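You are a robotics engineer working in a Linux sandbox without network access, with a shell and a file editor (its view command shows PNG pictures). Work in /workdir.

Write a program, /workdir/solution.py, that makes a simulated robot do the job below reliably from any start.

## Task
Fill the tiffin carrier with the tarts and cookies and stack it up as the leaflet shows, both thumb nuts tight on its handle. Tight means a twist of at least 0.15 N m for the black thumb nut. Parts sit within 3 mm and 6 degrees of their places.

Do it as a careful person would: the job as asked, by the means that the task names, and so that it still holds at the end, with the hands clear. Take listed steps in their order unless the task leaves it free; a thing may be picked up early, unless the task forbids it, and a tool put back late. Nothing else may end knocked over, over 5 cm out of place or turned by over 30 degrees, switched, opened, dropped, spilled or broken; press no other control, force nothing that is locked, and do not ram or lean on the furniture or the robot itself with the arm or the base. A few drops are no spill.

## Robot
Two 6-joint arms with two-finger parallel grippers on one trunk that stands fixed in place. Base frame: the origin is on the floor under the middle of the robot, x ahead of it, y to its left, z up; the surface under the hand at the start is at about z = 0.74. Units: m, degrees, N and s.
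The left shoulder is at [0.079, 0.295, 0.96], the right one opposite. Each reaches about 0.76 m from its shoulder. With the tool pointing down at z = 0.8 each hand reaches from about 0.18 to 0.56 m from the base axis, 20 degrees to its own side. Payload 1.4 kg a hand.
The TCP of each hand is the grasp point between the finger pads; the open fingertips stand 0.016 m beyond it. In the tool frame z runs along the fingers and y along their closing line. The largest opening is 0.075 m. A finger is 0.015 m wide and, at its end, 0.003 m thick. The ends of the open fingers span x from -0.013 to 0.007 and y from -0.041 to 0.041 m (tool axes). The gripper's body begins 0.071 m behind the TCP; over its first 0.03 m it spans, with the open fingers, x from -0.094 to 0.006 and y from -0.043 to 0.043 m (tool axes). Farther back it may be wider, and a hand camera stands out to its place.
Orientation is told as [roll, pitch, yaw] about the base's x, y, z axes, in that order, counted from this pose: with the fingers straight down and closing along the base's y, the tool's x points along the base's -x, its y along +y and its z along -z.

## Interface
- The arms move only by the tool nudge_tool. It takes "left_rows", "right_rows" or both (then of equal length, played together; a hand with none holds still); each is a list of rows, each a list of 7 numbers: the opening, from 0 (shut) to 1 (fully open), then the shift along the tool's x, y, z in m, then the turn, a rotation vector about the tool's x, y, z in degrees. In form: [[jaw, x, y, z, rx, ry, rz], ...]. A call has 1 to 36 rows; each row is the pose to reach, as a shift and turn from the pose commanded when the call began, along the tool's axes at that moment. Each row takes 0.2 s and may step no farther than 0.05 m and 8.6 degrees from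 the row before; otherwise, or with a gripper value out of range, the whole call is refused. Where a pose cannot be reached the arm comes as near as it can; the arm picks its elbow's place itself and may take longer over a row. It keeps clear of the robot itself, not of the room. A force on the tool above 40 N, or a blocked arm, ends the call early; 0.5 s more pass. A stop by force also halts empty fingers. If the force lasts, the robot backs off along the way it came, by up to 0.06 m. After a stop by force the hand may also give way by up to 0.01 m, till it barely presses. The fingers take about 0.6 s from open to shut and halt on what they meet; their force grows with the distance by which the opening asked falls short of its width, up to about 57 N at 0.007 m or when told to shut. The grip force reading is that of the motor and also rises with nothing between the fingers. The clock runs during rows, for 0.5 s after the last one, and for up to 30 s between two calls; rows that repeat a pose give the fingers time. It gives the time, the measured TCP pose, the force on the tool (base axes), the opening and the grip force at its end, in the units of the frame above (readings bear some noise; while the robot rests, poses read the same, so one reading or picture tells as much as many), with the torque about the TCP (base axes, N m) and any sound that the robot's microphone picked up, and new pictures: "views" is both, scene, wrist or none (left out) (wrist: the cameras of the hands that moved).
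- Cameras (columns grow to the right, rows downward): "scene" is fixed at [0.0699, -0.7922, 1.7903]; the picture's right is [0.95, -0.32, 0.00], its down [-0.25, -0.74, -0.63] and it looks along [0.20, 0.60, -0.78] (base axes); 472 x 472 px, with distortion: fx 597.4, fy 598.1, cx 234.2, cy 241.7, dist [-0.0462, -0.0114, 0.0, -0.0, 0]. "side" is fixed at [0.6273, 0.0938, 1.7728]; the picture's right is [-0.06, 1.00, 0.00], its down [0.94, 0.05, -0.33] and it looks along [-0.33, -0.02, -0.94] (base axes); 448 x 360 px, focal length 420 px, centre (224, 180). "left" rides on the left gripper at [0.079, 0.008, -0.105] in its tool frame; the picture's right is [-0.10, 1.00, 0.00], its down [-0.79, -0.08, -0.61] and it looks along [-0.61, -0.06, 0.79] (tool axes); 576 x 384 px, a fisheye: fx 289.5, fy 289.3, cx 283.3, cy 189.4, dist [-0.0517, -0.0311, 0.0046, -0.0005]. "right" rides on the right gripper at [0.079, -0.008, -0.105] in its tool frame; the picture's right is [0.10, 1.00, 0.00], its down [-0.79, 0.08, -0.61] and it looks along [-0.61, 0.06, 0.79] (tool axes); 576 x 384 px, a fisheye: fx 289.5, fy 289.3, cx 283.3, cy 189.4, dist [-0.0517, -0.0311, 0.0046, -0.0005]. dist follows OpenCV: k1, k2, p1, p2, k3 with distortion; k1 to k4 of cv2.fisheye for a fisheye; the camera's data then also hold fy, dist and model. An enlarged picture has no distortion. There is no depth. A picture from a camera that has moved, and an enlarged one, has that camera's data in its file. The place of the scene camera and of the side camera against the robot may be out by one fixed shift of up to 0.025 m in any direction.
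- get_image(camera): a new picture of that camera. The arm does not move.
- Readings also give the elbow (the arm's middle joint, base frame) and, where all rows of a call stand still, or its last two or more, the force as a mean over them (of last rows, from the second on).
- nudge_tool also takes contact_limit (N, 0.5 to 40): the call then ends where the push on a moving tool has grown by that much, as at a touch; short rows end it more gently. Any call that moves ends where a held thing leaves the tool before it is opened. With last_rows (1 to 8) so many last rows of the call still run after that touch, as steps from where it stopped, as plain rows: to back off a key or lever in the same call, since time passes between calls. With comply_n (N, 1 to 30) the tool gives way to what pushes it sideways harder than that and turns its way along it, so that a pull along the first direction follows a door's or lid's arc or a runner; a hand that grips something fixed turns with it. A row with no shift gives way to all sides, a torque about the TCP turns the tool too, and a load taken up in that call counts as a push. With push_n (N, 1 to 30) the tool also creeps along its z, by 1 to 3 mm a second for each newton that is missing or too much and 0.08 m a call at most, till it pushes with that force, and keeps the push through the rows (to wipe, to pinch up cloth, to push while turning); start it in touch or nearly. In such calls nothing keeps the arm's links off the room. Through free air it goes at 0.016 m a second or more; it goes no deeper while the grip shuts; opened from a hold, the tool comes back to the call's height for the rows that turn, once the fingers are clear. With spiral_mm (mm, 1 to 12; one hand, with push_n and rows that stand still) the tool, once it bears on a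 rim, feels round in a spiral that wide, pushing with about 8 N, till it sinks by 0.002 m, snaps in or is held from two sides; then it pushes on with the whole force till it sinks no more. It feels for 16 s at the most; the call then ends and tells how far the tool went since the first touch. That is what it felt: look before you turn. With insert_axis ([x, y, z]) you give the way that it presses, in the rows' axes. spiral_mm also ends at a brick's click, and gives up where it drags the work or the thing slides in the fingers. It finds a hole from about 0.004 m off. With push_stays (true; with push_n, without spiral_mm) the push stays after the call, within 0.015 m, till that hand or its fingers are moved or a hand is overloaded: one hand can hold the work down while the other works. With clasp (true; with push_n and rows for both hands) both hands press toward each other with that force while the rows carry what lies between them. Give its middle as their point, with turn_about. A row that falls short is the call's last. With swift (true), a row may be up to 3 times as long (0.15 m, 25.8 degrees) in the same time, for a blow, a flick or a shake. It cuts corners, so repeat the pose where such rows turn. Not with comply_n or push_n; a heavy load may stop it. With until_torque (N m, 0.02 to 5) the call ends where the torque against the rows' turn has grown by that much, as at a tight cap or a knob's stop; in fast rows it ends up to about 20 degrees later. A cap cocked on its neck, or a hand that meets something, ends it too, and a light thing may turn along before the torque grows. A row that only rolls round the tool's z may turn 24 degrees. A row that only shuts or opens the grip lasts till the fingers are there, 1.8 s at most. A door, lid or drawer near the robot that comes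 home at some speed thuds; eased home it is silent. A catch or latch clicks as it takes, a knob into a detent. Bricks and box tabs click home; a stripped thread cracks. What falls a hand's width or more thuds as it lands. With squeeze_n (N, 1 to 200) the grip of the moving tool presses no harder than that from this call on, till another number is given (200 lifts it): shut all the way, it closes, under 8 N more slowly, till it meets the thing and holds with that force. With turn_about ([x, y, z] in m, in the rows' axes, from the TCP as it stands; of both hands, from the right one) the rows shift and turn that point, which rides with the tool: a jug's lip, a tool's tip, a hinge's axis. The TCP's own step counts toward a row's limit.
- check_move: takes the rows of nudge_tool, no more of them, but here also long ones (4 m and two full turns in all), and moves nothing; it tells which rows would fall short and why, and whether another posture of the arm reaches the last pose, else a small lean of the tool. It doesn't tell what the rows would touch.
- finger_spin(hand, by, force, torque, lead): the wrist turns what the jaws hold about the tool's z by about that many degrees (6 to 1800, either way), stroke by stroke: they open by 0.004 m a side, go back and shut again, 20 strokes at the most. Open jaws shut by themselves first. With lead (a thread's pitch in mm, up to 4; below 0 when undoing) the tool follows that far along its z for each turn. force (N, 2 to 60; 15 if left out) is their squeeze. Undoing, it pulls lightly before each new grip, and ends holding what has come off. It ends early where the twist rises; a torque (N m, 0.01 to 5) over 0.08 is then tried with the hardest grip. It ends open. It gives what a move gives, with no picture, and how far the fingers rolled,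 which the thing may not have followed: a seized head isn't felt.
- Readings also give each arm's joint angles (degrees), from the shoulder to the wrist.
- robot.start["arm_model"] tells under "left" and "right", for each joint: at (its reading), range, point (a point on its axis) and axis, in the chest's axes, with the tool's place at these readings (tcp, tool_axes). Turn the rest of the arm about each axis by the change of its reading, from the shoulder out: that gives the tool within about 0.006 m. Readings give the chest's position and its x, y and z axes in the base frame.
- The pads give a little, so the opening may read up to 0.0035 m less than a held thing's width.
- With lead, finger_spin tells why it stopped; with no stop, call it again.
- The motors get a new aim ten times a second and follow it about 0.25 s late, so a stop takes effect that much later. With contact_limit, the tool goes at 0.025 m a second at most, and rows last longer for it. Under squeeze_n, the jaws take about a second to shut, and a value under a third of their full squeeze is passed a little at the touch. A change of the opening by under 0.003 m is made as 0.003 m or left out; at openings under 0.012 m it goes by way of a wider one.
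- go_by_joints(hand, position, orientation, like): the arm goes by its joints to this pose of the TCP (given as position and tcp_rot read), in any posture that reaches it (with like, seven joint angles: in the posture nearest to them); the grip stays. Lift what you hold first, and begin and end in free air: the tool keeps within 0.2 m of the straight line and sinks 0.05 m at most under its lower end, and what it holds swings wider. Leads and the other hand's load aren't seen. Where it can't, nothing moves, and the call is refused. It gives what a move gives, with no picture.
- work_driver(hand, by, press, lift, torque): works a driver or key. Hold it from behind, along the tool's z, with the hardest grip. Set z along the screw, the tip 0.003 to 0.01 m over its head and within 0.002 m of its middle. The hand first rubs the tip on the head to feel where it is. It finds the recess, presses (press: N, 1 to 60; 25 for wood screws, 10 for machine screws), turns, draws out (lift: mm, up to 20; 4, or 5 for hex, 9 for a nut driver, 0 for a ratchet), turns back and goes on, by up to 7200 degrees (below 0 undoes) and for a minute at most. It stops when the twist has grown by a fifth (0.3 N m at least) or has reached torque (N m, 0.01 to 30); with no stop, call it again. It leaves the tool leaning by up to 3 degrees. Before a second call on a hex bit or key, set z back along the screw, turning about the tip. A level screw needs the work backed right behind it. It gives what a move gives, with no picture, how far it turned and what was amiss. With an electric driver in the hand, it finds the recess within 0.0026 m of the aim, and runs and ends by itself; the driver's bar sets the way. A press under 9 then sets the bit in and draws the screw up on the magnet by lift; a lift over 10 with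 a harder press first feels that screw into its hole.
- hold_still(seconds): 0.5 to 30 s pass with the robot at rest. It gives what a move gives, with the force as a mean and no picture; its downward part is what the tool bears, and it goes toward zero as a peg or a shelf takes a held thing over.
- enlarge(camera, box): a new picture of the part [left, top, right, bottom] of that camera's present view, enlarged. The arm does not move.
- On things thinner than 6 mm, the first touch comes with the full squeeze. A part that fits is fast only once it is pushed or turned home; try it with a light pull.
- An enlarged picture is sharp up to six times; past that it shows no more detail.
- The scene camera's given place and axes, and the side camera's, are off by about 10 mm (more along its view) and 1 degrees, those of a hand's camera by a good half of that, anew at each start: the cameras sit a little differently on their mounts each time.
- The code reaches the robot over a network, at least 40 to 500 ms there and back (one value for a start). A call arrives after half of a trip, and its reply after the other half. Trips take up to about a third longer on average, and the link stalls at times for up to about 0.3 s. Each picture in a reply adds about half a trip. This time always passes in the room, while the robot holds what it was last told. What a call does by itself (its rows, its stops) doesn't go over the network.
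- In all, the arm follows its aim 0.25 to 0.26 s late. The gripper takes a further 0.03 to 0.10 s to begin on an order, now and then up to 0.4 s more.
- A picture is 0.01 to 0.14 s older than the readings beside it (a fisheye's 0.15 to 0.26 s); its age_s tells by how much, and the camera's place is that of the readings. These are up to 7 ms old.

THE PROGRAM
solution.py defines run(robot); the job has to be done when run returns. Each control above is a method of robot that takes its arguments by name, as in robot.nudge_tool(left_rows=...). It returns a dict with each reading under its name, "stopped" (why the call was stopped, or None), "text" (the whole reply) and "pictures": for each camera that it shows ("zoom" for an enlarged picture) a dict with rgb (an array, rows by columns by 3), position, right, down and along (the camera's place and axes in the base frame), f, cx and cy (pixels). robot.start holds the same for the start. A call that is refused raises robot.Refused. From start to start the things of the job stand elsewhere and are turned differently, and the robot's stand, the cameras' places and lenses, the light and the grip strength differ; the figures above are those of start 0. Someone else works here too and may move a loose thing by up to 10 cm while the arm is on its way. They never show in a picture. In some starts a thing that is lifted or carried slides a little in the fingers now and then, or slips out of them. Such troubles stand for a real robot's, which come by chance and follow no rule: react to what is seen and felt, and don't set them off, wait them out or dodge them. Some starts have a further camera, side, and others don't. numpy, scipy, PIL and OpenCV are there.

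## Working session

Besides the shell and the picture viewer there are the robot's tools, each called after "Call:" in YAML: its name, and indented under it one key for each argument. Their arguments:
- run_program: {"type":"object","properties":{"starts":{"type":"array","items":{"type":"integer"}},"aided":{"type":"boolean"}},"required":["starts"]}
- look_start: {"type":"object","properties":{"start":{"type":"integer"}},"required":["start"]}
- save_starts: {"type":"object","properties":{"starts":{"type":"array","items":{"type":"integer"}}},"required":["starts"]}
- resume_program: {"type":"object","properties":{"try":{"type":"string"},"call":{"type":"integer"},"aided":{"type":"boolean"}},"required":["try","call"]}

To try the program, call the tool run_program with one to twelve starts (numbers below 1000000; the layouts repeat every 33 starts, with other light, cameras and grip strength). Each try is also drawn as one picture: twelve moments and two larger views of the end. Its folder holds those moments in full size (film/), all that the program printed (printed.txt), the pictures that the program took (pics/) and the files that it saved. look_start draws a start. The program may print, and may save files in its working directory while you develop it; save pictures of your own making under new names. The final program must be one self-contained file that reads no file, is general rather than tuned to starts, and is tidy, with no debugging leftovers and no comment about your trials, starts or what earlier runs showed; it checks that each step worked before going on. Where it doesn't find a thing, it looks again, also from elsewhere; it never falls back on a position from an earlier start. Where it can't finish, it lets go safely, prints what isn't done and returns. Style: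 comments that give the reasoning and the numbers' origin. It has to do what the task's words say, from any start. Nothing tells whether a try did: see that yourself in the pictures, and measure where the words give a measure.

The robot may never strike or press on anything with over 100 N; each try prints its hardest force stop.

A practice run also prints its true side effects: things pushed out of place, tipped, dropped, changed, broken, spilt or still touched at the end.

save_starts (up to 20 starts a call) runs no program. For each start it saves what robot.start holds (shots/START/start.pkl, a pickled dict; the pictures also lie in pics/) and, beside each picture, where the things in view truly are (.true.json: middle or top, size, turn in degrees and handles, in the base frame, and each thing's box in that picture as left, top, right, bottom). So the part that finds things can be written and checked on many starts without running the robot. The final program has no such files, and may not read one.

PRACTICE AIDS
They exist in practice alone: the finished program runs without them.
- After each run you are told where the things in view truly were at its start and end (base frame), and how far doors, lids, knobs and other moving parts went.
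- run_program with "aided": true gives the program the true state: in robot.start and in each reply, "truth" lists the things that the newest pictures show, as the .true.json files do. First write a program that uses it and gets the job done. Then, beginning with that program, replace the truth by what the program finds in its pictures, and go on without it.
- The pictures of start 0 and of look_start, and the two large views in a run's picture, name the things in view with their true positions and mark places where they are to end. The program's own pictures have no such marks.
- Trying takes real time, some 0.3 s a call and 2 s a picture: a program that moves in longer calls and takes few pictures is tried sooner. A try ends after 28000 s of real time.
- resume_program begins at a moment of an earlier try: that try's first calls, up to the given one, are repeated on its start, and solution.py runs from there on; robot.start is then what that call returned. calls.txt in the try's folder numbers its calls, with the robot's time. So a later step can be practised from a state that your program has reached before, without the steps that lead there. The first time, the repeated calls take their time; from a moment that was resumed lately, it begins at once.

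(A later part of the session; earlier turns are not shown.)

```bash
cd /workdir && cat src/d_arm.py src/e_grasp.py
```

```text
# ---------------------------------------------------------------------------------------------
# The arms.
# ---------------------------------------------------------------------------------------------
JOINTS = [0, 1, 3, 4, 5, 6]  # the third of the seven readings is no joint on this arm
BENT_ELBOW = 20.0  # the elbow reads 14 degrees when straight; near that it is slow to answer
FRICTION = np.array([0.2, 0.3, 0.22, 0.22, 0.22, 0.22])  # degrees that each joint trails its aim by, as read
# A sway of the aims that dies away leaves each joint in the middle of that band; with these signs the
# joints' sways mostly cancel at the fingers.
SHAKE = np.outer([0.5, -0.5, 0.4, -0.35, 0.3, -0.25, 0.2, -0.1, 0], [1, 1, -1, 1, 1, 1])


class Kinematics:
    """A waist, three parallel pitch joints, a wrist swing and a roll; the last two axes meet."""

    def __init__(self, model, chest):
        self.at = np.array(model["at"], float)[JOINTS]
        self.limits = np.array(model["range"], float)[JOINTS]
        self.limits[2, 0] = BENT_ELBOW
        self.points = points = np.array(model["point"], float)[JOINTS] + chest
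        self.axes = unit(np.array(model["axis"], float)[JOINTS])
        self.home = shift(*(np.array(model["tcp"]) + chest))
        self.home[:3, :3] = Rotation.from_matrix(np.array(model["tool_axes"]).T).as_matrix()
        self.waist = points[0]
        wrist = points[5] + self.axes[5] * ((points[4] - points[5]) @ self.axes[5])
        self.wrist = apply(inv(self.home), wrist)
        out = np.cross(self.axes[1], UP)
        shoulder, elbow, bend, end = (complex((p - self.waist) @ out, p[2]) for p in (*points[1:4], wrist))
        self.shoulder, self.links = shoulder, (abs(elbow - shoulder), abs(bend - elbow), abs(end - bend))
        self.signs = np.sign([self.axes[0, 2], -1, 1, 1, self.axes[4] @ out, -self.axes[5, 2]])
        self.zero = np.zeros(6)
        self.zero = self.solve(self.home) - self.at

    def forward(self, angles):
        T = np.eye(4)
        for point, axis, angle in zip(self.points, self.axes, angles - self.at):
            joint = turn(*axis * angle)
            joint[:3, 3] = point - joint[:3, :3] @ point
            T = T @ joint
        return T @ self.home

    def solve(self, T):
        """The joint angles, elbow up, for one tool pose or many; out of reach the arm is straight."""
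        x, y, fingers = T[..., :3, 0], T[..., :3, 1], T[..., :3, 2]
        wrist = T[..., :3, :3] @ self.wrist + T[..., :3, 3]
        level = (wrist - self.waist) * [1, 1, 0]
        out = unit(level)
        left = np.cross(UP, out)
        swing_axis = unit(np.cross(fingers, left))
        pitch = np.arctan2(fingers[..., 2], dot(fingers, out))  # the last link points the way the fingers do
        upper, fore, last = self.links
        reach = norm(level) + 1j * wrist[..., 2] - last * np.exp(1j * pitch) - self.shoulder
        elbow = np.arccos(np.clip((abs(reach) ** 2 - upper ** 2 - fore ** 2) / (2 * upper * fore), -1, 1))
        rise = np.angle(reach) + np.arctan2(fore * np.sin(elbow), upper + fore * np.cos(elbow))
        angles = [np.arctan2(out[..., 1], out[..., 0]), rise, elbow, rise - elbow - pitch,
                  np.arcsin(dot(fingers, left)), np.arctan2(dot(y, swing_axis), -dot(x, swing_axis))]
        return np.degrees(np.stack(angles, -1)) * self.signs - self.zero


class Arm:
    """One arm with its gripper and its camera. Its poses are true ones, as far as it is calibrated."""

    def __init__(self, robot, side):
        self.robot, self.side = robot, side
        self.kin = Kinematics(robot.start["arm_model"][side], np.array(robot.start["chest position"]))
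        self.load = self.held = self.grasp = None  # the part in the hand, its pose in the tool frame, and how it was taken
        self.take(robot.start)
        self.opening = OPEN
        self.lead = np.zeros(6)  # how far each joint's aim is ahead of the joint
        self.lens = View(robot.start["pictures"][side], np.eye(4))
        self.mount = self.told_mount = inv(self.read) @ reported_camera(robot.start["pictures"][side])
        self.set_errors(np.zeros(9))

    def set_errors(self, errors):
        """Six errors of the joints' readings, and the error of the tool's place in the start posture."""
        self.errors = errors
        self.offset = shift(*(errors[6:] + pos(self.kin.home) - pos(self.kin.forward(self.kin.at + errors[:6]))))

    def find_mount(self, pictures):
        """The camera sits up to a centimetre off its told place; the fingers' outline in its pictures tells how."""
        sides = [FINGER_CORNERS * [1, s, 1] + [0, s * self.width / 2, 0] for s in SIDES]
        lines = [line(corners[a], corners[b]) for corners in sides for a, b in FINGER_EDGES]
        outline = tuple(np.concatenate(part) for part in zip(*lines))
        seen = [(View(picture, self.told_mount), outline) for picture in pictures]
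        eye, still = pos(self.told_mount), np.eye(4)
        steps = steps_around(seen[0][0], TIP, 15 * MM, 15 * MM, MM)
        spread = np.array([5 * MM] * 3 + [0.35] * 3)
        tries = [refine(shift(*d[:3]), seen, still, spread, eye, (2, 2, 1.4, 1, 1, 0.7, 0.7))
                 for d, _ in search(still, seen, eye, steps, 0.7 * MM)]
        self.mount = inv(max(tries, key=lambda t: t[1])[0]) @ self.told_mount

    def take(self, reply):
        self.read = shift(*reply[self.side + "_position"]) @ TOOL_DOWN
        self.read[:3, :3] = Rotation.from_euler("xyz", reply[self.side + "_tcp_rot"], degrees=True).as_matrix() @ self.read[:3, :3]
        self.angles = self.kin.solve(self.read)
        self.width = reply[self.side + "_grip_width"]
        self.reply = reply
        if self.load:
            self.load.T = self.T @ self.held

    def pose_at(self, angles):
        return self.offset @ self.kin.forward(angles + self.errors[:6])

    def angles_for(self, T):
        return self.kin.solve(inv(self.offset) @ T) - self.errors[:6]

    @property
    def T(self):
        return self.pose_at(self.angles)

    def margin(self, T):
        """Degrees that the joints have to spare at T (one pose or many); those of a nearly straight elbow count for less."""
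        angles = self.angles_for(T)
        return np.minimum((angles - self.kin.limits[:, 0]) * [1, 1, 0.6, 1, 1, 1], self.kin.limits[:, 1] - angles).min(-1)

    def within_reach(self, T):
        """T, moved toward or away from the waist just as far as the arm needs."""
        out = unit((pos(T) - self.kin.waist) * [1, 1, 0])
        poses = np.array([shift(*out * d) @ T for d in sorted(span(0.15, 0.005), key=abs)])
        return poses[np.minimum(self.margin(poses), 3).argmax()]

    def call(self, name, **arguments):
        reply = getattr(self.robot, name)(**arguments)
        self.take(reply)
        return reply

    def play(self, steps, **options):
        """Play rows, given as poses relative to the tool; tells whether they ran to their end."""
        rows = [[self.opening / OPEN, *pos(S), *Rotation.from_matrix(S[:3, :3]).as_rotvec(degrees=True)] for S in steps]
        reply = self.call("nudge_tool", **{self.side + "_rows": np.round(rows, 6).tolist()}, **options)
        if self.load and "left the tool" in (reply["stopped"] or ""):
            raise Lost("the %s slipped in the fingers" % self.load.name)
        return not reply["stopped"]

    def follow(self, path, pace=0.03, rest=1, shake=False, **options):
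        """Go through the poses at up to pace (m) a row, setting out and arriving gently.

        Rows are reckoned from the measured pose, so whatever the soft joints fell short by is made up.
        """
        path = [self.T, *path]
        gaps = [gap(a, b) for a, b in zip(path, path[1:])]
        rows = np.cumsum([0] + [max(norm(d[:3]) / pace, norm(d[3:]) / 7, 1e-6) for d in gaps])
        count = math.ceil(rows[-1] + min(2.4, 2 * rows[-1]))
        strides = [min(1, 0.3 * (k + 1), 0.3 * (count - k)) for k in range(count)]
        angles = self.angles
        push = np.clip(abs(self.angles_for(path[-1]) - angles) / FRICTION - 1, 0, 1)  # small moves would overshoot
        aims = [self.kin.forward(angles + self.lead)]
        for at in np.cumsum(strides) / sum(strides) * rows[-1]:
            i = min(np.searchsorted(rows, at) - 1, len(gaps) - 1)
            before, angles = angles, self.angles_for(nudged(path[i], gaps[i] * (at - rows[i]) / (rows[i + 1] - rows[i])))
            # A joint that turns back stays put until its aim has crossed the band of its friction.
            self.lead = np.clip(self.lead + push * (angles - before), -FRICTION, FRICTION)
            aims.append(self.kin.forward(angles + self.lead))
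        if shake:
            aims += [self.kin.forward(angles + sway) for sway in SHAKE]
        aims += aims[-1:] * rest
        done = all(self.play([inv(aims[i]) @ T for T in aims[i + 1:i + 37]], **options) for i in range(0, len(aims) - 1, 36))
        self.lead = np.zeros(6) if shake else np.clip(self.lead + angles - self.angles, -FRICTION, FRICTION)
        return done

    def settle(self, T, within=0.5 * MM, tries=4):
        """Close the last millimetres to T, which friction and sag leave."""
        for _ in range(tries):
            d = gap(self.T @ shift(*TIP), T @ shift(*TIP))
            if norm(d[:3]) < within and norm(d[3:]) < 0.5:
                break
            self.follow([T], rest=0, shake=True)

    def play_poses(self, start, poses, **options):
        """Move the aim as from start through the poses; unlike follow, this keeps up any push that is on."""
        aims = [self.kin.forward(angles) for angles in self.angles_for(np.array([start, *poses]))]
        return self.play([inv(aims[0]) @ T for T in aims[1:]], **options)

    def grip(self, opening, rows=3, **options):
        self.opening = opening
        self.play([np.eye(4)] * rows, **options)

    def picture(self):
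        return self.robot.get_image(camera=self.side)["pictures"][self.side]

    def look(self, around=None):
        """A view from this hand's camera; enlarged to the points around, if given."""
        if around is None:
            return self.view_of(self.picture(), self.width)
        self.lens.T = self.T @ self.mount
        u = np.clip(self.lens.project(around), 0, self.lens.size - 1)
        middle, half = (u.min(0) + u.max(0)) / 2, max(np.ptp(u, axis=0).max() / 2, 40)
        box = np.r_[np.maximum(middle - half, 0), np.minimum(middle + half, self.lens.size)]
        return self.view_of(self.robot.enlarge(camera=self.side, box=box.astype(int).tolist())["pictures"]["zoom"], self.width)

    def view_of(self, picture, opening):
        angles = self.kin.solve(reported_camera(picture) @ inv(self.told_mount))
        T = self.pose_at(angles)
        view = View(picture, T @ self.mount)
        view.arm, view.angles = self, angles
        for piece in Gripper.at(opening).seen:
            view.block(apply(T, piece))
        return view


# ---------------------------------------------------------------------------------------------
# Grasps, and how well an arm can make them.
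# ---------------------------------------------------------------------------------------------
class Grasp:
    """The tool's pose in a part's frame, with the pads' point depth (mm) behind the tips at point (mm)."""

    def __init__(self, point, yaw, tilt, depth, width, spare, roll=0.0, cost=0.0):
        self.T = tool(np.array(point) * MM, yaw, tilt, roll) @ shift(z=depth * MM - TIP[2])
        self.width, self.opening = width * MM, min(OPEN, (width + spare) * MM)
        self.parting = (width + spare / 2) * MM  # enough to let go
        self.cost = cost


def righting(z, width):
    """Grasps from every side, for a small part that lies on its side or on its head."""
    return [Grasp((0, 0, z), 0, tilt, depth, width, 12, cost=cost)
            for tilt in range(-180, 180, 5) if abs(tilt - 15) > 35 for depth, cost in ((5.5, 1), (3.5, 2.5))]


def stretching(z, width):
    """Shallow grasps with the flattest hand whose camera stays off the table, for a small part at the end of the reach."""
    return [Grasp(turn(z=yaw)[:3, :3] @ [-short, 0, z + higher], yaw, tilt, depth, width, 12, cost=cost) for yaw in (-5, 0, 5)
            for tilt, depth, higher, short, cost in ((50, 4, 0, 0, 6), (53, 3, 1, 0, 12), (55, 2, 3, 0, 18), (55, 1, 3, 2.5, 26))]


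TILTS = (0, 10, 20, 30, 40, 47)  # at 55 degrees the camera is down on the table
BACK_TILTS = (-30, -20, -10)  # the other way, the fingers' roots are down on it at 37
GRASPS = {
    # The bare base is light enough to be carried by the top of a rod.
    "base": [Grasp((ROD_X / MM, 0, 105), yaw, tilt, 5, 6, 22, cost=abs(abs(yaw) - 90) / 45)
             for yaw in (-135, -110, -90, -70, 70, 90, 110, 135, 180) for tilt in TILTS],
    # A tier is pinched by a divider, clear of the crossing one, with the tips' lower corner 1 mm over the floor.
    "tier": [Grasp(turn(z=yaw)[:3, :3] @ [along, 0, 5 + 5.5 * math.sin(math.radians(tilt))], yaw, tilt, 0, 3, 16)
             for yaw in (0, 90) for tilt in TILTS for along in (-15, 19) if along < 0 or tilt >= 20]
            # Its wall gives a worse hold, but one that can be had farther off.
            + [Grasp(turn(z=yaw)[:3, :3] @ [0, 54.5 * side, 24], yaw, tilt, 4, 3, 16, cost=tilt / 6)
               for yaw in range(-60, 61, 15) for side in SIDES for tilt in (40, 47, 52, 57)],
    "lid": [Grasp((0, 0, 19.5), yaw, tilt, 7, 19.6, 16) for yaw in range(0, 180, 15) for tilt in TILTS],
    "handle": [Grasp((0, 0, 47), 90, tilt, 10, 57.6, 16) for tilt in TILTS]
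              + [Grasp((0, 0, 49.5), 0, tilt, 8, 18, 16, cost=0.5) for tilt in TILTS],
    "nut": [Grasp((0, 0, 12), 0, tilt, 6, 23.7, 14) for tilt in BACK_TILTS + TILTS] + stretching(12.5, 23.7) + righting(11.5, 23.7),
    # A pastry is held by the rim of its cup. The cup's wall leans by 8 degrees, so the hand may, too.
    "pastry": [Grasp((0, 0, 13.4), 0, tilt, 5.5, 29.4, 12, roll, cost=abs(roll) / 20 + 2 * (tilt < -20))
               for tilt in BACK_TILTS + TILTS for roll in (-8, 0, 8)] + stretching(13.4, 29.4) + righting(12, 29.4),
}
# A pastry keeps a dent from about 7 N on, and a set squeeze overshoots at the touch. But the pastry gives
# a millimetre for each newton, so the fingers are sent to an opening 3 mm short of its width.
PASTRY_GRIP = 26.4 * MM
SQUEEZE = {"nut": 30}  # any other part gets 200 N, which lifts the limit
ROUND = np.array([turn(z=yaw) for yaw in range(0, 360, 15)])
SYMMETRIES = {kind: ROUND if kind in ("nut", "pastry") else ROUND[::12] for kind in SHAPES}
SLIMMEST = tool([0, 0, 0], 0, 20)[2, :3]  # the tool's direction along which the fingers taper evenly


def near_balls(balls, point, reach=0.27):
    return balls[(norm(balls[:, :3] - point) < reach) & (balls[:, 2] + balls[:, 3] > point[2] - 0.03)]


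def in_sight(eye, point, balls):
    """Whether nothing taller than a tier stands between the eye and a small part at point."""
    balls = balls[balls[:, 2] > point[2] + 0.025]
    way = point - eye
    along = np.clip((balls[:, :3] - eye) @ way / (way @ way), 0, 1)
    return (norm(balls[:, :3] - eye - along[:, None] * way) > balls[:, 3] + along * 0.012).all()


def best_pose(arm, poses, opening, balls, lift, extra=0.0, watched=None):
    """The cost and the index of the cheapest of these tool poses; the cost grows as room and reach run out."""
    hand = Gripper.at(opening)
    above = hand.lowest(poses) > TABLE
    if not above.any():
        return np.inf, None
    angles, margin = arm.angles_for(poses), np.minimum(arm.margin(poses), arm.margin(lifted(poses, lift)))
    costs = extra + (np.maximum(16 - margin, 0) / 12) ** 2 + ((angles[:, 4] - 90) / 45) ** 2 + (angles[:, 5] / 130) ** 2
    costs += 2 * (1 - poses[:, 2, :3] @ SLIMMEST) + 0.4 * np.minimum(abs(angles - arm.angles).max(1) / 40, 1)
    costs[(margin < 0) | ~above] = np.inf
    best = np.inf, None
    for i in np.argsort(costs):
        if costs[i] >= best[0]:
            break
        room = hand.clearance(poses[i], balls)
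        cost = costs[i] + (max(7 * MM - room, 0) / (2.5 * MM)) ** 2
        if watched is not None and cost < best[0]:
            cost += 6 * sum(not in_sight(pos(lifted(poses[i], h) @ arm.mount), watched, balls) for h in (lift, lift / 3))
        if room > -MM and cost < best[0]:
            best = cost, i
    return best
```

```bash
cd /workdir && cat src/g_room.py src/h_plan.py
```

```text
# ---------------------------------------------------------------------------------------------
# What stands where, and the ways through it.
# ---------------------------------------------------------------------------------------------
# The robot's own body with the margin that check_move keeps: the beam, and a column under each shoulder.
BODY = np.concatenate([np.c_[centres, np.full(len(centres), radius)] for centres, radius in (
    (grid([0.155], span(0.55, 0.01), np.linspace(0.807, 0.84, 4)), 0.01),
    (grid(np.arange(0.03, 0.15, 0.02), span(0.56, 0.02), [0.835]), 0.015),
    (grid([0.06], [-0.3, 0.3], np.arange(0.85, 1.06, 0.03)), 0.055))])
# Where the left hand looks from (point, yaw, tilt); the right one mirrors it. Together they show each
# place within reach at least twice, over the height of the finished carrier, from postures of all kinds.
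LOOKOUTS = (((0.24, 0.28, 0.96), 0, 0), ((0.25, 0.07, 0.96), -10, 0), ((0.28, 0.2, 0.96), 0, -15), ((0.40, 0.10, 0.96), 30, 5),
            ((0.48, 0.08, 1.0), -40, 25), ((0.40, 0.35, 0.96), -60, 0), ((0.48, 0.28, 1.02), 0, 20), ((0.48, 0.36, 0.96), 55, 15))
REST = (0.2, 0.47, 0.97), 50, 0
LARGE = (*TIERS, "lid", "handle")
KINDS = {name: "tier" if name in TIERS else name for name in LARGE}
# Where each part's underside comes to lie, above the base's.
LEVELS = {name: z * MM for name, z in zip((*LARGE, "nut"), (8, 38, 68, 97.6, 105.3, 112))}
SURE = 0.2  # a small part's doubt stays under this unless it lies oddly


class Room:
    def __init__(self, robot):
        self.arms = [Arm(robot, side) for side in ("left", "right")]
        self.carrier = None  # the base with all that is stacked on it
        self.stacked = []  # the names of those parts
        self.filling = []  # the poses, in the carrier's frame, of the pastries in the open tier
        self.loose = []
        self.mirages = []  # places where a small part seemed to be, and a close look showed none
        self.clutter, self.board, self.bare = np.zeros((0, 4)), None, None

    def other(self, arm):
        return self.arms[1 - self.arms.index(arm)]

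    def things(self, but=None):
        filling = [Thing("filling", "pastry", self.carrier.T @ T) for T in self.filling]
        return [t for t in (self.carrier, *self.loose, *filling) if t and t is not but]

    def balls(self, but=None):
        return np.concatenate([BODY, self.clutter] + [t.balls() for t in self.things(but)])

    def neighbours(self, thing):
        """The things that may hide a piece of this one."""
        return [t for t in self.things(thing) if norm(t.middle - thing.middle) < t.shape.radius + thing.shape.radius + 0.06]

    def in_carrier(self, thing):
        return thing is not self.carrier and norm((thing.middle - pos(self.carrier.T))[:2]) < 50 * MM

    def floor_under(self, thing):
        if self.in_carrier(thing) and self.stacked and self.stacked[-1] in TIERS:
            return self.carrier.T[2, 3] + LEVELS[self.stacked[-1]] + TIER_FLOOR
        return TABLE + BOARD_HEIGHT * self.board[cell_of(thing.middle)]

    @staticmethod
    def own_pose(arm, point, yaw, tilt):
        side = 1 if arm.side == "left" else -1
        return tool(np.multiply(point, [1, side, 1]), yaw * side, tilt)

    def route(self, arm, goal, opening):
        """Go to goal: straight up, across by the joints at the least height that is clear, and straight down."""
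        start, load, balls = arm.T, arm.load, self.balls(arm.load)
        hands = {Gripper.at(arm.width), Gripper.at(arm.width if load else opening)}

        def clear(T):
            if any(hand.lowest(T) < TABLE + 0.02 or hand.clearance(T, near_balls(balls, pos(T))) < 0.012 for hand in hands):
                return False
            if not load:
                return True
            there = load.at(T @ arm.held)
            under, own = balls[norm(balls[:, :2] - there.middle[:2]) < load.shape.radius + 0.015], there.balls()
            return (under[:, 2] + under[:, 3]).max(initial=TABLE) + 0.012 < (own[:, 2] - own[:, 3]).min()

        for height in np.arange(min(start[2, 3], goal[2, 3]), 1.1, 0.015):
            up, down = ([arm.within_reach(lifted(T, h)) for h in np.arange(0, max(height - T[2, 3], 0) + 0.01, 0.015)]
                        for T in (start, goal))
            a, b = arm.angles_for(up[-1]), arm.angles_for(down[-1])
            across = [arm.pose_at(angles) for angles in np.linspace(a, b, 2 + int(abs(b - a).max() / 2.5))]
            if all(map(clear, across)):
                break
        else:
            raise Failed("there is no clear way for the %s hand" % arm.side)
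        up, arrived = up[1:], True
        if up and opening > arm.opening + 0.008:  # spread the fingers only up there
            up, arrived = [], arm.follow(up, rest=0)
        arm.opening = opening
        if not (arrived and arm.follow(up + across[1:] + down[-2:0:-1] + [goal], rest=0, shake=True)):
            raise Failed("the %s hand was stopped on its way: %s" % (arm.side, arm.reply["stopped"]))

    def go(self, arm, goal, opening=None):
        """Go to goal with the other hand out of the way, and have the fingers at this opening there."""
        self.park(self.other(arm))
        d, opening = gap(arm.T, goal), opening or arm.opening
        if norm(d[:3]) < 0.012 and norm(d[3:]) < 10:
            arm.opening = opening
            arm.follow([goal], rest=0, shake=True)
        else:
            self.route(arm, goal, opening)

    def park(self, arm):
        rest = self.own_pose(arm, *REST)
        if norm(pos(rest) - pos(arm.T)) > 0.03:
            self.route(arm, rest, arm.opening)

    def tour(self, sway):
        """A picture from each lookout; sway shifts them all, for another look."""
        pictures = []
        for arm in self.arms:
            for point, yaw, tilt in LOOKOUTS:
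                self.go(arm, arm.within_reach(self.own_pose(arm, np.add(point, [0, 0.04 * sway, 0]), yaw + 20 * sway, tilt)), OPEN)
                pictures.append((arm, arm.picture()))
        return pictures

    def first_survey(self):
        """Calibrate the cameras and the arms, and find everything."""
        pictures = []
        for sway in (0, 1, -1):
            pictures += self.tour(sway)
            for arm in self.arms:
                arm.find_mount([picture for owner, picture in pictures if owner is arm])
                arm.set_errors(np.zeros(9))
            views = [arm.view_of(picture, OPEN) for arm, picture in pictures]
            align_views(self.arms, views)
            found = find_things(views, ("base", *LARGE))
            if sum(not t.small for t in found) == 6:
                break
        sure = [t for t in found if t.doubt < SURE]
        if not any(t.name == "base" for t in sure):
            raise Failed("the carrier's base is not to be seen")
        adjust(self.arms, views, sure)
        self.carrier = next(t for t in found if t.name == "base")
        self.clutter, self.board, self.bare = find_clutter(views, sure)
        self.take_stock([t for t in found if t is not self.carrier])

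    def survey(self, sway):
        """Find again all that stands on the table."""
        views = [arm.view_of(picture, OPEN) for arm, picture in self.tour(sway)]
        top = LEVELS[(*LARGE, "nut")[min(len(self.stacked), 3)]]
        for carrier in find_again(self.carrier, top, views):
            self.carrier.T = min(carrier.T @ SYMMETRIES["base"], key=lambda T: norm(gap(T, self.carrier.T)[3:]))
        self.take_stock(find_things(views, [name for name in LARGE if name not in self.stacked], [self.carrier]))

    def take_stock(self, found):
        self.loose = found
        for thing in found:
            if thing.small:
                thing.T = flat([*pos(thing.T)[:2], self.floor_under(thing)])
                thing.doubt += any(norm(thing.middle[:2] - xy) < 0.01 for xy in self.mirages)


# ---------------------------------------------------------------------------------------------
# Choosing the arm, the grasp and, where one move will not do, a place on the table in between.
# ---------------------------------------------------------------------------------------------
HOVER, CLOSE = 45 * MM, 14 * MM  # the heights over a grasp from which the part is looked at
MIDDLE = np.array([0.41, 0.0])  # here both hands reach well from many sides
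# A small part let go at up to 24 degrees falls upright. One that stood on its head is laid on its side first.
LEANS = {0: 0, 12: 0.7, 24: 3, 82: 25, 88: 26, 94: 28, 100: 34}
# The places of the pastries: in the middle of each of a tier's four compartments, 31.5 mm from its axis.
COMPARTMENTS = [shift(a * 22.3 * MM, b * 22.3 * MM, TIER_FLOOR) for a in SIDES for b in SIDES]


class Move:
    """An arm takes a part that stands at the pose start and sets it at end."""

    def __init__(self, cost=np.inf, arm=None, grasp=None, start=None, end=None):
        self.cost, self.arm, self.grasp, self.start, self.end = cost, arm, grasp, start, end


class Planner(Room):
    def opening_for(self, thing, grasp):
        return grasp.parting if thing.small and self.in_carrier(thing) else grasp.opening

    def takes(self, thing, T):
        """All the ways to take the thing at pose T, the cheapest first."""
        middle, starts, moves = thing.at(T).middle, T @ SYMMETRIES[thing.kind], []
        balls = self.balls(thing)
        balls = near_balls(balls, pos(T)) if thing.small else balls
        for arm in self.arms:
            for grasp in GRASPS[thing.kind]:
                opening = self.opening_for(thing.at(T), grasp)
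                cost, i = best_pose(arm, starts @ grasp.T, opening, balls, HOVER, grasp.cost, middle if thing.small else None)
                if i is not None:
                    moves.append(Move(cost, arm, grasp, starts[i]))
        return sorted(moves, key=lambda move: move.cost)

    def best_move(self, thing, takes, ends, rise, extra=0.0):
        """The cheapest move to one of the poses ends, to which the thing comes down from rise above."""
        balls, best = near_balls(self.balls(thing), pos(ends[0]), 0.33), Move()
        for take in takes:
            if take.cost >= best.cost:
                break
            cost, i = best_pose(take.arm, ends @ take.grasp.T, take.grasp.parting, balls, rise, extra)
            if take.cost + cost < best.cost:
                best = Move(take.cost + cost, take.arm, take.grasp, take.start, ends[i])
        return best

    def free_places(self, thing, yaws, count):
        """Rows of cost and pose for places on the bare table with room for the thing, the nearest to the middle first."""
        free = self.bare & ~footprint([t for t in self.things(thing) if not self.in_carrier(t)], 0)
        room = cv2.distanceTransform(free.astype(np.uint8), cv2.DIST_L2, 5) * CELL
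        spots, rows = GROUND[::4, ::4][room[::4, ::4] > 0.03], []
        for yaw, cost in yaws.items():
            balls = moved_balls(turn(z=yaw), thing.shape.balls[::3])
            spare = (room[cell_of(spots[:, None] + balls[:, :2])] - balls[:, 3]).min(1)
            costs = cost + (norm(spots - MIDDLE) / 0.08) ** 2 + (np.maximum(0.035 - spare, 0) / 0.015) ** 2
            rows += [(c, flat([*xy, TABLE], yaw)) for c, xy in zip(costs[spare > 0.012], spots[spare > 0.012])]
        chosen = []
        for cost, T in sorted(rows, key=lambda row: row[0]):
            if len(chosen) < count and all(norm(gap(T, other) * [25, 25, 0, 0, 0, 0.04]) > 1 for _, other in chosen):
                chosen.append((cost, T))
        return chosen

    def move_aside(self, thing, takes, ends=None, rise=0.0):
        """The best move to the table, costed with the move from there to one of the poses ends, if these are given."""
        poses, extra, best = SYMMETRIES[thing.kind], 0.0, Move()
        if thing.small:
            leaning = [resting(thing.at(turn(y=s * a) @ shift(*-thing.shape.middle)), 0).T for a in LEANS for s in SIDES]
            poses, extra = np.concatenate([ROUND @ T for T in leaning]), np.repeat(list(LEANS.values()), 2 * len(ROUND))
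        yaws = dict.fromkeys([0] if thing.small else range(0, 180, 30), 0.0)
        for cost, place in self.free_places(thing, yaws, 8):
            move = self.best_move(thing, takes, place @ poses, HOVER, extra)
            if move.cost < best.cost:
                move.cost += 0.1 * cost
                if ends is not None:
                    move.cost += self.best_move(thing, self.takes(thing, place), ends, rise).cost
                best = min(best, move, key=lambda m: m.cost)
        return best

    def viewpoints(self, point):
        """Arms and poses from which to look steeply down on a point: the best, then others from other sides."""
        # The point is to lie midway between the fingertips and the picture's far edge, 18 degrees off the fingers' way.
        sight = turn(y=-18)[:3, 2]
        poses = np.concatenate([shift(*point) @ ROUND @ tool([0, 0, 0], 0, tilt) @ shift(*-(CAMERA + distance * sight))
                                for distance in (0.17, 0.21, 0.25) for tilt in (-10, *TILTS)])
        balls, eyes = near_balls(self.balls(), point, 0.4), poses[:, :3, :3] @ CAMERA + poses[:, :3, 3] - point
        extra = 8 * (1 - unit(eyes)[:, 2]) + 10 * norm(eyes)
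        while True:
            (_, i), arm = min(((best_pose(arm, poses, OPEN, balls, 0.0, extra, point), arm) for arm in self.arms), key=lambda o: o[0][0])
            if i is None:
                return
            yield arm, poses[i]
            extra[poses[:, :3, 1] @ poses[i, :3, 1] > 0.7] = np.inf
```

```bash
cd /workdir && cat src/i_hand.py src/j_job.py
```

```text
# ---------------------------------------------------------------------------------------------
# Picking up and setting down, each step checked by eye.
# ---------------------------------------------------------------------------------------------
SEEN = 0.35  # true fits have edges under 0.5 to 0.9 of their outline, false ones under less than 0.3


def refit(thing, view, spread, steps, others=()):
    """Fit the thing to the view (spread in mm and degrees); it stays as it was if the view doesn't bear it out."""
    T, support = fit(thing, [view], np.multiply(spread, [MM, MM, MM, 1, 1, 1]), others, steps)
    if support > SEEN:
        thing.T = T
    return support > SEEN


def squashed(arm):
    """The pastry in the hand: it is as narrow as the opening along the closing line, and else keeps its shape."""
    pastry, way = arm.load, arm.held[1, :3]
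    squash = np.eye(4)
    squash[:3, :3] -= max(1 - arm.width / arm.grasp.width, 0) * np.outer(way, way)
    return Thing(pastry.name, pastry.kind, pastry.T, Shape(Placed(pastry.shape.solids[0], squash)))


class Handler(Planner):
    def refit_standing(self, thing, view, others=None):
        """Refit a part that stands where it was last seen; from another posture it seems up to 8 mm off, in height too."""
        others = others or self.neighbours(thing)
        if not thing.small:
            thing.T = levelled(thing.T) if lean(thing.T) < 4 else thing.T
            return refit(thing, view, [5, 5, 4, 0.7, 0.7, 3], steps_around(view, thing.middle, 9 * MM, 9 * MM, MM, 4.5), others)
        steps = steps_around(view, thing.middle, 12 * MM, 6 * MM, MM)
        if lean(thing.T) > 9:
            return refit(thing, view, [4, 4, 4, 3, 3, 3], steps, others)
        thing.T = levelled(thing.T)
        if self.in_carrier(thing):  # there the carrier, in the same picture, tells the floor's height
            thing.T[2, 3] = self.floor_under(thing)
            return refit(thing, view, [5, 5, 0.3, 0.5, 0.5, 0.5], grid(span(9 * MM, MM), span(9 * MM, MM), [0], [0], [0], [0]), others)
        return refit(thing, view, [4, 4, 4, 1, 1, 1], steps, others)

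    def look_at_carrier(self, arm, thing):
        """A view of a thing with the carrier's parts at about its height; the carrier is refitted to it."""
        points = self.carrier.balls()[:, :3]
        below = np.maximum(thing.middle[2] - points[:, 2], points[:, 2] - thing.middle[2] + 0.01)
        view = arm.look(np.r_[thing.corners(8 * MM), points[below < max(below.min() + 0.02, 0.045)]])
        if not self.refit_standing(self.carrier, view):
            raise Lost("the carrier is not at its place")
        return view

    def look_at_part(self, arm, thing):
        """Refit a standing part to a new picture, and tell whether it is there."""
        inside = thing.small and self.in_carrier(thing)
        return self.refit_standing(thing, self.look_at_carrier(arm, thing) if inside else arm.look(thing.corners(10 * MM)))

    def inspect(self, arm, thing):
        """Find out what a small part is and how it lies, if need be from further sides; forget it if there is none."""
        found, viewpoints = [], self.viewpoints(thing.middle)
        while arm:
            view = arm.look(thing.corners(14 * MM))
            found.append(examine(thing, view, self.neighbours(thing)))
            seen, score, lead = max(found, key=lambda f: f[1] + min(f[2], 0.15))
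            if score > 0.5 and lead > 0.08 or len(found) == (3 if score > 0.25 else 2):
                break
            last = arm.T[:3, 1]
            arm, pose = next((found for found in viewpoints if found[1][:3, 1] @ last < 0.8), (None, None))
            if arm:
                self.go(arm, pose, OPEN)
        if score > 0.3:
            thing.name, thing.T, thing.examined, thing.doubt = seen.name, seen.T, True, 0.0
            return
        self.loose.remove(thing)
        self.mirages.append(thing.middle[:2])
        if thing.doubt < SURE:
            raise Lost("the %s is not at its place" % thing.name)

    def pick(self, thing, move):
        """Take the thing up. Gives False, with nothing touched, if a look calls for a new plan."""
        arm, grasp = move.arm, move.grasp
        thing.T = move.start
        self.go(arm, lifted(thing.T @ grasp.T, HOVER), self.opening_for(thing, grasp))
        if not thing.examined:
            self.inspect(arm, thing)
            return False
        for height in (CLOSE, 0.0):
            if not self.look_at_part(arm, thing):
                arm.follow([lifted(arm.T, HOVER - CLOSE)])
                if not thing.small:
                    raise Lost("the %s is not at its place" % thing.name)
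                thing.examined = False
                return False
            goal = lifted(thing.T @ grasp.T, height)
            if not arm.follow([goal], pace=0.01, rest=0, shake=True):
                raise Failed("the hand met something over the %s" % thing.name)
            arm.settle(goal, within=2.5 * MM if height else 1.4 * MM)
        if thing.small:
            self.look_at_part(arm, thing)  # its size tells best how far off it is, and a grip spoils that
        arm.grip(PASTRY_GRIP if thing.kind == "pastry" else 0, rows=4, squeeze_n=SQUEEZE.get(thing.kind, 200))
        if thing.kind != "pastry" and not -4 * MM < arm.width - grasp.width < 3 * MM:  # the pads give by up to 3.5 mm
            arm.grip(grasp.opening)
            raise Failed("the fingers did not close on the %s" % thing.name)
        arm.load, arm.held, arm.grasp, low = thing, inv(arm.T) @ thing.T, grasp, arm.T
        arm.follow([lifted(low, HOVER)], pace=0.012)
        if not self.refit_load(arm, arm.look(thing.corners(8 * MM))):
            arm.follow([low], pace=0.01)
            self.let_go(arm)
            raise Lost("the %s did not come up with the hand" % thing.name)
        return True

    def refit_load(self, arm, view, reach=6 * MM):
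        """Find the part in the hand, where it may have slid."""
        thing = arm.load
        seen = squashed(arm) if thing.kind == "pastry" else thing.at(thing.T)
        spin = {"pastry": 6, "nut": 0.5}.get(thing.kind, 3)
        steps = steps_around(view, thing.middle, reach, 6 * MM, MM, 0 if thing.small else 3)
        if not refit(seen, view, [3, 3, 3, spin, spin, spin], steps, self.neighbours(thing)):
            return False
        if thing.small:  # its tilt is seen too roughly to steer by, and so is a pastry's distance
            way = unit(seen.middle - view.eye)
            middle = view.eye + way * norm(thing.middle - view.eye) if thing.kind == "pastry" else seen.middle
            seen.T = shift(*(middle - thing.middle)) @ thing.T
        thing.T, arm.held = seen.T, inv(arm.T) @ seen.T
        return True

    def let_go(self, arm):
        """Open the fingers no wider than it takes, and rise."""
        arm.load = None
        for more in (0, 3 * MM, 6 * MM):
            arm.grip(arm.grasp.parting + more)
            if arm.width > arm.grasp.parting - 1.5 * MM:
                break
        arm.follow([lifted(arm.T, HOVER)], pace=0.01, rest=0, shake=True)

    def put_down(self, arm, place):
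        """Set the part in the hand on the table, having seen that the place is still bare."""
        thing = arm.load
        self.go(arm, raised(place, HOVER) @ inv(arm.held))
        view = arm.look(np.r_[thing.corners(8 * MM), thing.at(place).corners(15 * MM)])
        self.refit_load(arm, view)
        points = ground(0)[footprint([thing.at(place)], 6 * MM)]
        for other in self.things():
            points = points[~other.shape.hides(apply(inv(other.T), points), apply(inv(other.T), view.eye))]
        points = points[view.shows(points)]
        # A part that has come there would colour over 200 square mm.
        if len(points) and (norm(tint_at(view, points)[:, :2]) > 0.2).sum() * CELL ** 2 > 200 * MM ** 2:
            self.bare = self.bare & ~footprint([thing.at(place)], 0)
            raise Lost("something lies where the %s was to go" % thing.name)
        # The hand's height is known to some 5 mm here. A small part had better fall by that than be pressed by it.
        arm.follow([raised(place, 3 * MM * thing.small) @ inv(arm.held)], pace=0.008, rest=2)
        self.let_go(arm)
        thing.T, thing.examined = place, not thing.small

    def choose(self, name):
        """The part of this name to be taken next, or else the small part most likely to have been misnamed."""
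        named = [t for t in self.loose if t.name == name]
        if named:
            return min(named, key=lambda t: (not self.in_carrier(t), not t.examined, t.doubt))
        doubtful = [t for t in self.loose if not t.examined and t.doubt > SURE / 2 and name not in LARGE]
        if not doubtful:
            raise Lost("no %s is to be seen" % name)
        return max(doubtful, key=lambda t: t.doubt)

    def fetch(self, name, places, rise):
        """Take up a part of this name so that it can go to one of these places in the carrier; gives the arm and the place."""
        for _ in range(14):
            thing = self.choose(name)
            if self.in_carrier(thing):
                places = sorted(places, key=lambda place: norm(pos(self.carrier.T @ place) - pos(thing.T)))[:1]
            takes = self.takes(thing, thing.T)
            ends = np.concatenate([self.carrier.T @ place @ SYMMETRIES[thing.kind] for place in places])
            move = direct = self.best_move(thing, takes, ends, rise)
            if not thing.examined and takes:
                move = direct if direct.arm else takes[0]
            elif direct.cost > 12 + 20 * self.in_carrier(thing):  # two easy moves and the trouble of the second cost about that much
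                aside = self.move_aside(thing, takes, ends, rise)
                move = aside if aside.cost + 4 < direct.cost else direct
            if not move.arm:
                if thing.doubt < SURE:
                    raise Failed("no hand can bring the %s to its place" % name)
                self.loose.remove(thing)
                continue
            carrier = self.carrier.T
            if self.pick(thing, move):
                if move is direct:
                    return move.arm, inv(carrier) @ move.end
                self.put_down(move.arm, move.end)
        raise Failed("the %s could not be taken" % name)
# ---------------------------------------------------------------------------------------------
# The job.
# ---------------------------------------------------------------------------------------------
HOLES = {"tier": 21 * MM, "lid": 0.0, "handle": 0.0, "nut": 0.0}  # how high up on a part its holes begin
IN_PLACE = 2.1 * MM  # the task's 3 mm, less the error of a fit


def stack_on(shape, kind, T):
    return Shape(*shape.solids, *[Placed(solid, T) for solid in SHAPES[kind].solids])


class Stacker(Handler):
    def __init__(self, robot):
        super().__init__(robot)
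        self.filled = 0  # how many tiers have been seen to be rightly filled
        self.rounds = 0  # how often the open tier has been found wanting

    def look_at_work(self, arm):
        """Find the part in the hand and the carrier in one picture, so that the arm's errors cancel between them."""
        if not self.refit_load(arm, self.look_at_carrier(arm, arm.load)):
            raise Failed("the %s is not to be seen in the hand" % arm.load.name)

    def aim(self, arm, place, height=0.0):
        """The tool pose that brings the part in the hand height over its place in the carrier."""
        return self.carrier.T @ raised(place, height) @ inv(arm.held)

    def misses(self, thing, place):
        """By how much each of the part's holes is off its rod's tip, in the carrier's frame."""
        holes = np.array([[ROD_X * s, 0, HOLES[thing.kind]] for s in ((0,) if thing.small else SIDES)])
        return apply(inv(self.carrier.T) @ thing.T, holes) - np.c_[apply(place, holes)[:, :2], np.full(len(holes), ROD_TOP)]

    def thread(self, arm, place):
        """Get the part's holes over the tips of the rods."""
        thing = arm.load
        tips = ROD_TOP - HOLES[thing.kind] - place[2, 3]
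        self.go(arm, self.aim(arm, place, tips + 8 * MM))
        self.look_at_work(arm)
        for attempt in range(8):
            for _ in range(3):
                arm.settle(self.aim(arm, place, tips + 3 * MM), within=0.6 * MM, tries=2)
                self.look_at_work(arm)
                if norm(self.misses(thing, place)[:, :2]).max() < 0.9 * MM:
                    break
            # Press 7 mm past the tips: friction swallows 2, and the rest would take 6 N. A circling that dies away finds a hole just missed.
            radius = 3 * MM if thing.small else min(attempt, 2) * MM
            start, d = arm.T, gap(thing.T, self.carrier.T @ raised(place, tips - 7 * MM))[:3]
            circles = radius * np.r_[0, 0, 0.6, np.linspace(1, 0.15, 16 if radius else 2), 0]
            arm.play_poses(start, [shift(*d * min(1, (k + 1) / 3)) @ shift(r * math.cos(1.1 * k), r * math.sin(1.1 * k)) @ start
                                   for k, r in enumerate(circles)])
            self.look_at_work(arm)
            if self.misses(thing, place)[:, 2].max() < -2.2 * MM:
                return
        raise Failed("the %s would not go onto the rods" % thing.name)

    def stack(self, name):
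        """Put a tier, the lid or the handle on."""
        arm, place = self.fetch(name, [shift(z=LEVELS[name])], ROD_TOP - HOLES[KINDS[name]] - LEVELS[name] + 0.01)
        thing = arm.load
        self.thread(arm, place)
        for _ in range(4):
            arm.follow([self.aim(arm, place, 2 * MM)], pace=0.006, contact_limit=12)
            self.look_at_work(arm)
            if (inv(self.carrier.T) @ thing.T)[2, 3] < LEVELS[name] + 5 * MM:
                break
        arm.follow([self.aim(arm, place, -1.5 * MM)], pace=0.004)
        self.let_go(arm)
        self.loose.remove(thing)
        self.check_stacked(arm, name)

    def check_stacked(self, arm, name):
        """See that this part lies in its place on the carrier, and count it as part of the carrier."""
        place = shift(z=LEVELS[name])
        thing = Thing(name, KINDS[name], self.carrier.T @ place)
        view = arm.look(np.r_[thing.corners(10 * MM), thing.at(self.carrier.T).corners()])
        whole = Thing("base", "base", self.carrier.T, stack_on(self.carrier.shape, thing.kind, place))
        refit(whole, view, [4, 4, 4, 0.7, 0.7, 2], steps_around(view, whole.middle, 5 * MM, 6 * MM, MM, 1.5))
        self.carrier.T, thing.T = whole.T, whole.T @ place
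        refit(self.carrier, view, [1, 1, 2, 0.3, 0.3, 0.5], None, [thing])
        seen = refit(thing, view, [1, 1, 4, 2, 2, 1], grid([0], [0], span(12 * MM, MM), [0], [0], [0]), [self.carrier])
        d = gap(self.carrier.T @ place, thing.T)
        if not seen or norm(d[:3]) > 3 * MM or norm(d[3:]) > 3:
            raise Failed("the %s does not sit in its place" % thing.name)
        self.stacked.append(name)
        self.carrier.shape, self.filling = whole.shape, []

    def compartments(self):
        return [raised(T, LEVELS[self.stacked[-1]]) for T in COMPARTMENTS]

    def put_in(self, name):
        """Put one pastry into the open tier."""
        free = [T for T in self.compartments() if all(norm(pos(T) - pos(other)) > 0.015 for other in self.filling)]
        arm, place = self.fetch(name, free, 0.04)
        thing = arm.load
        self.go(arm, self.aim(arm, place, 32 * MM))
        self.look_at_work(arm)
        arm.settle(self.aim(arm, place, 32 * MM), within=1.5 * MM)
        arm.follow([self.aim(arm, place, 4 * MM)], pace=0.008, rest=0, shake=True)
        for _ in range(3):
            self.look_at_work(arm)
            miss = norm(gap(thing.T, self.carrier.T @ place)[:2])
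            arm.follow([self.aim(arm, place, 0.5 * MM)], pace=0.004, rest=0, shake=True)
            arm.settle(self.aim(arm, place, 0.5 * MM), within=0.7 * MM, tries=2)
            if miss < 1.5 * MM:
                break
        self.let_go(arm)
        thing.T = self.carrier.T @ place
        if not self.look_at_part(arm, thing):
            raise Lost("the %s is not to be seen in the tier" % name)
        self.filling.append(inv(self.carrier.T) @ thing.T)
        self.loose.remove(thing)

    def review(self):
        """Look into the open tier from above. A pastry that is off its place counts as loose again."""
        places, found, name = self.compartments(), {}, PASTRIES[len(self.stacked) - 1]
        self.loose = [t for t in self.loose if not self.in_carrier(t)]
        tier = Thing("tier", "tier", raised(self.carrier.T, LEVELS[self.stacked[-1]]))
        for _, (arm, pose) in zip(range(3), self.viewpoints(tier.middle)):
            self.go(arm, pose, OPEN)
            self.look_at_carrier(arm, tier)
            for k, place in enumerate(places):
                upright = Thing(name, "pastry", self.carrier.T @ place)
                view = arm.look(upright.corners(12 * MM))
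                seen, score, lead = examine(upright, view, [self.carrier])
                if lead < 0.1:  # from straight above, a chocolate tart looks much the same either way up
                    seen = upright
                if score > max(0.3, found.get(k, (0,))[0]) and self.refit_standing(seen, view, [self.carrier]):
                    found[k] = score, inv(self.carrier.T) @ seen.T
            if sum(score > 0.45 for score, _ in found.values()) >= max(len(self.filling), 1):
                break
        # Each round of setting straight may disturb another pastry, so the bar comes down toward the task's own.
        allowed, self.filling = min(IN_PLACE + 0.25 * MM * self.rounds, 2.8 * MM), []
        for k, (_, T) in found.items():
            if lean(T) < 6 and norm(pos(T) - pos(places[k])) < allowed:
                self.filling.append(T)
            else:
                self.loose.append(Thing(name, "pastry", self.carrier.T @ T))
                self.loose[-1].examined = True
        self.filled = len(self.stacked) - (len(self.filling) < 4)

    def fill(self, name):
        """A piece of work on the open tier: the next pastry, or the check of all four."""
        if len(self.filling) < 4:
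            return self.put_in(name)
        self.review()
        self.rounds = self.rounds + 1 if len(self.filling) < 4 else 0
        if self.rounds > 6:
            raise Failed("the %s pastries do not all sit in their places" % name)
```

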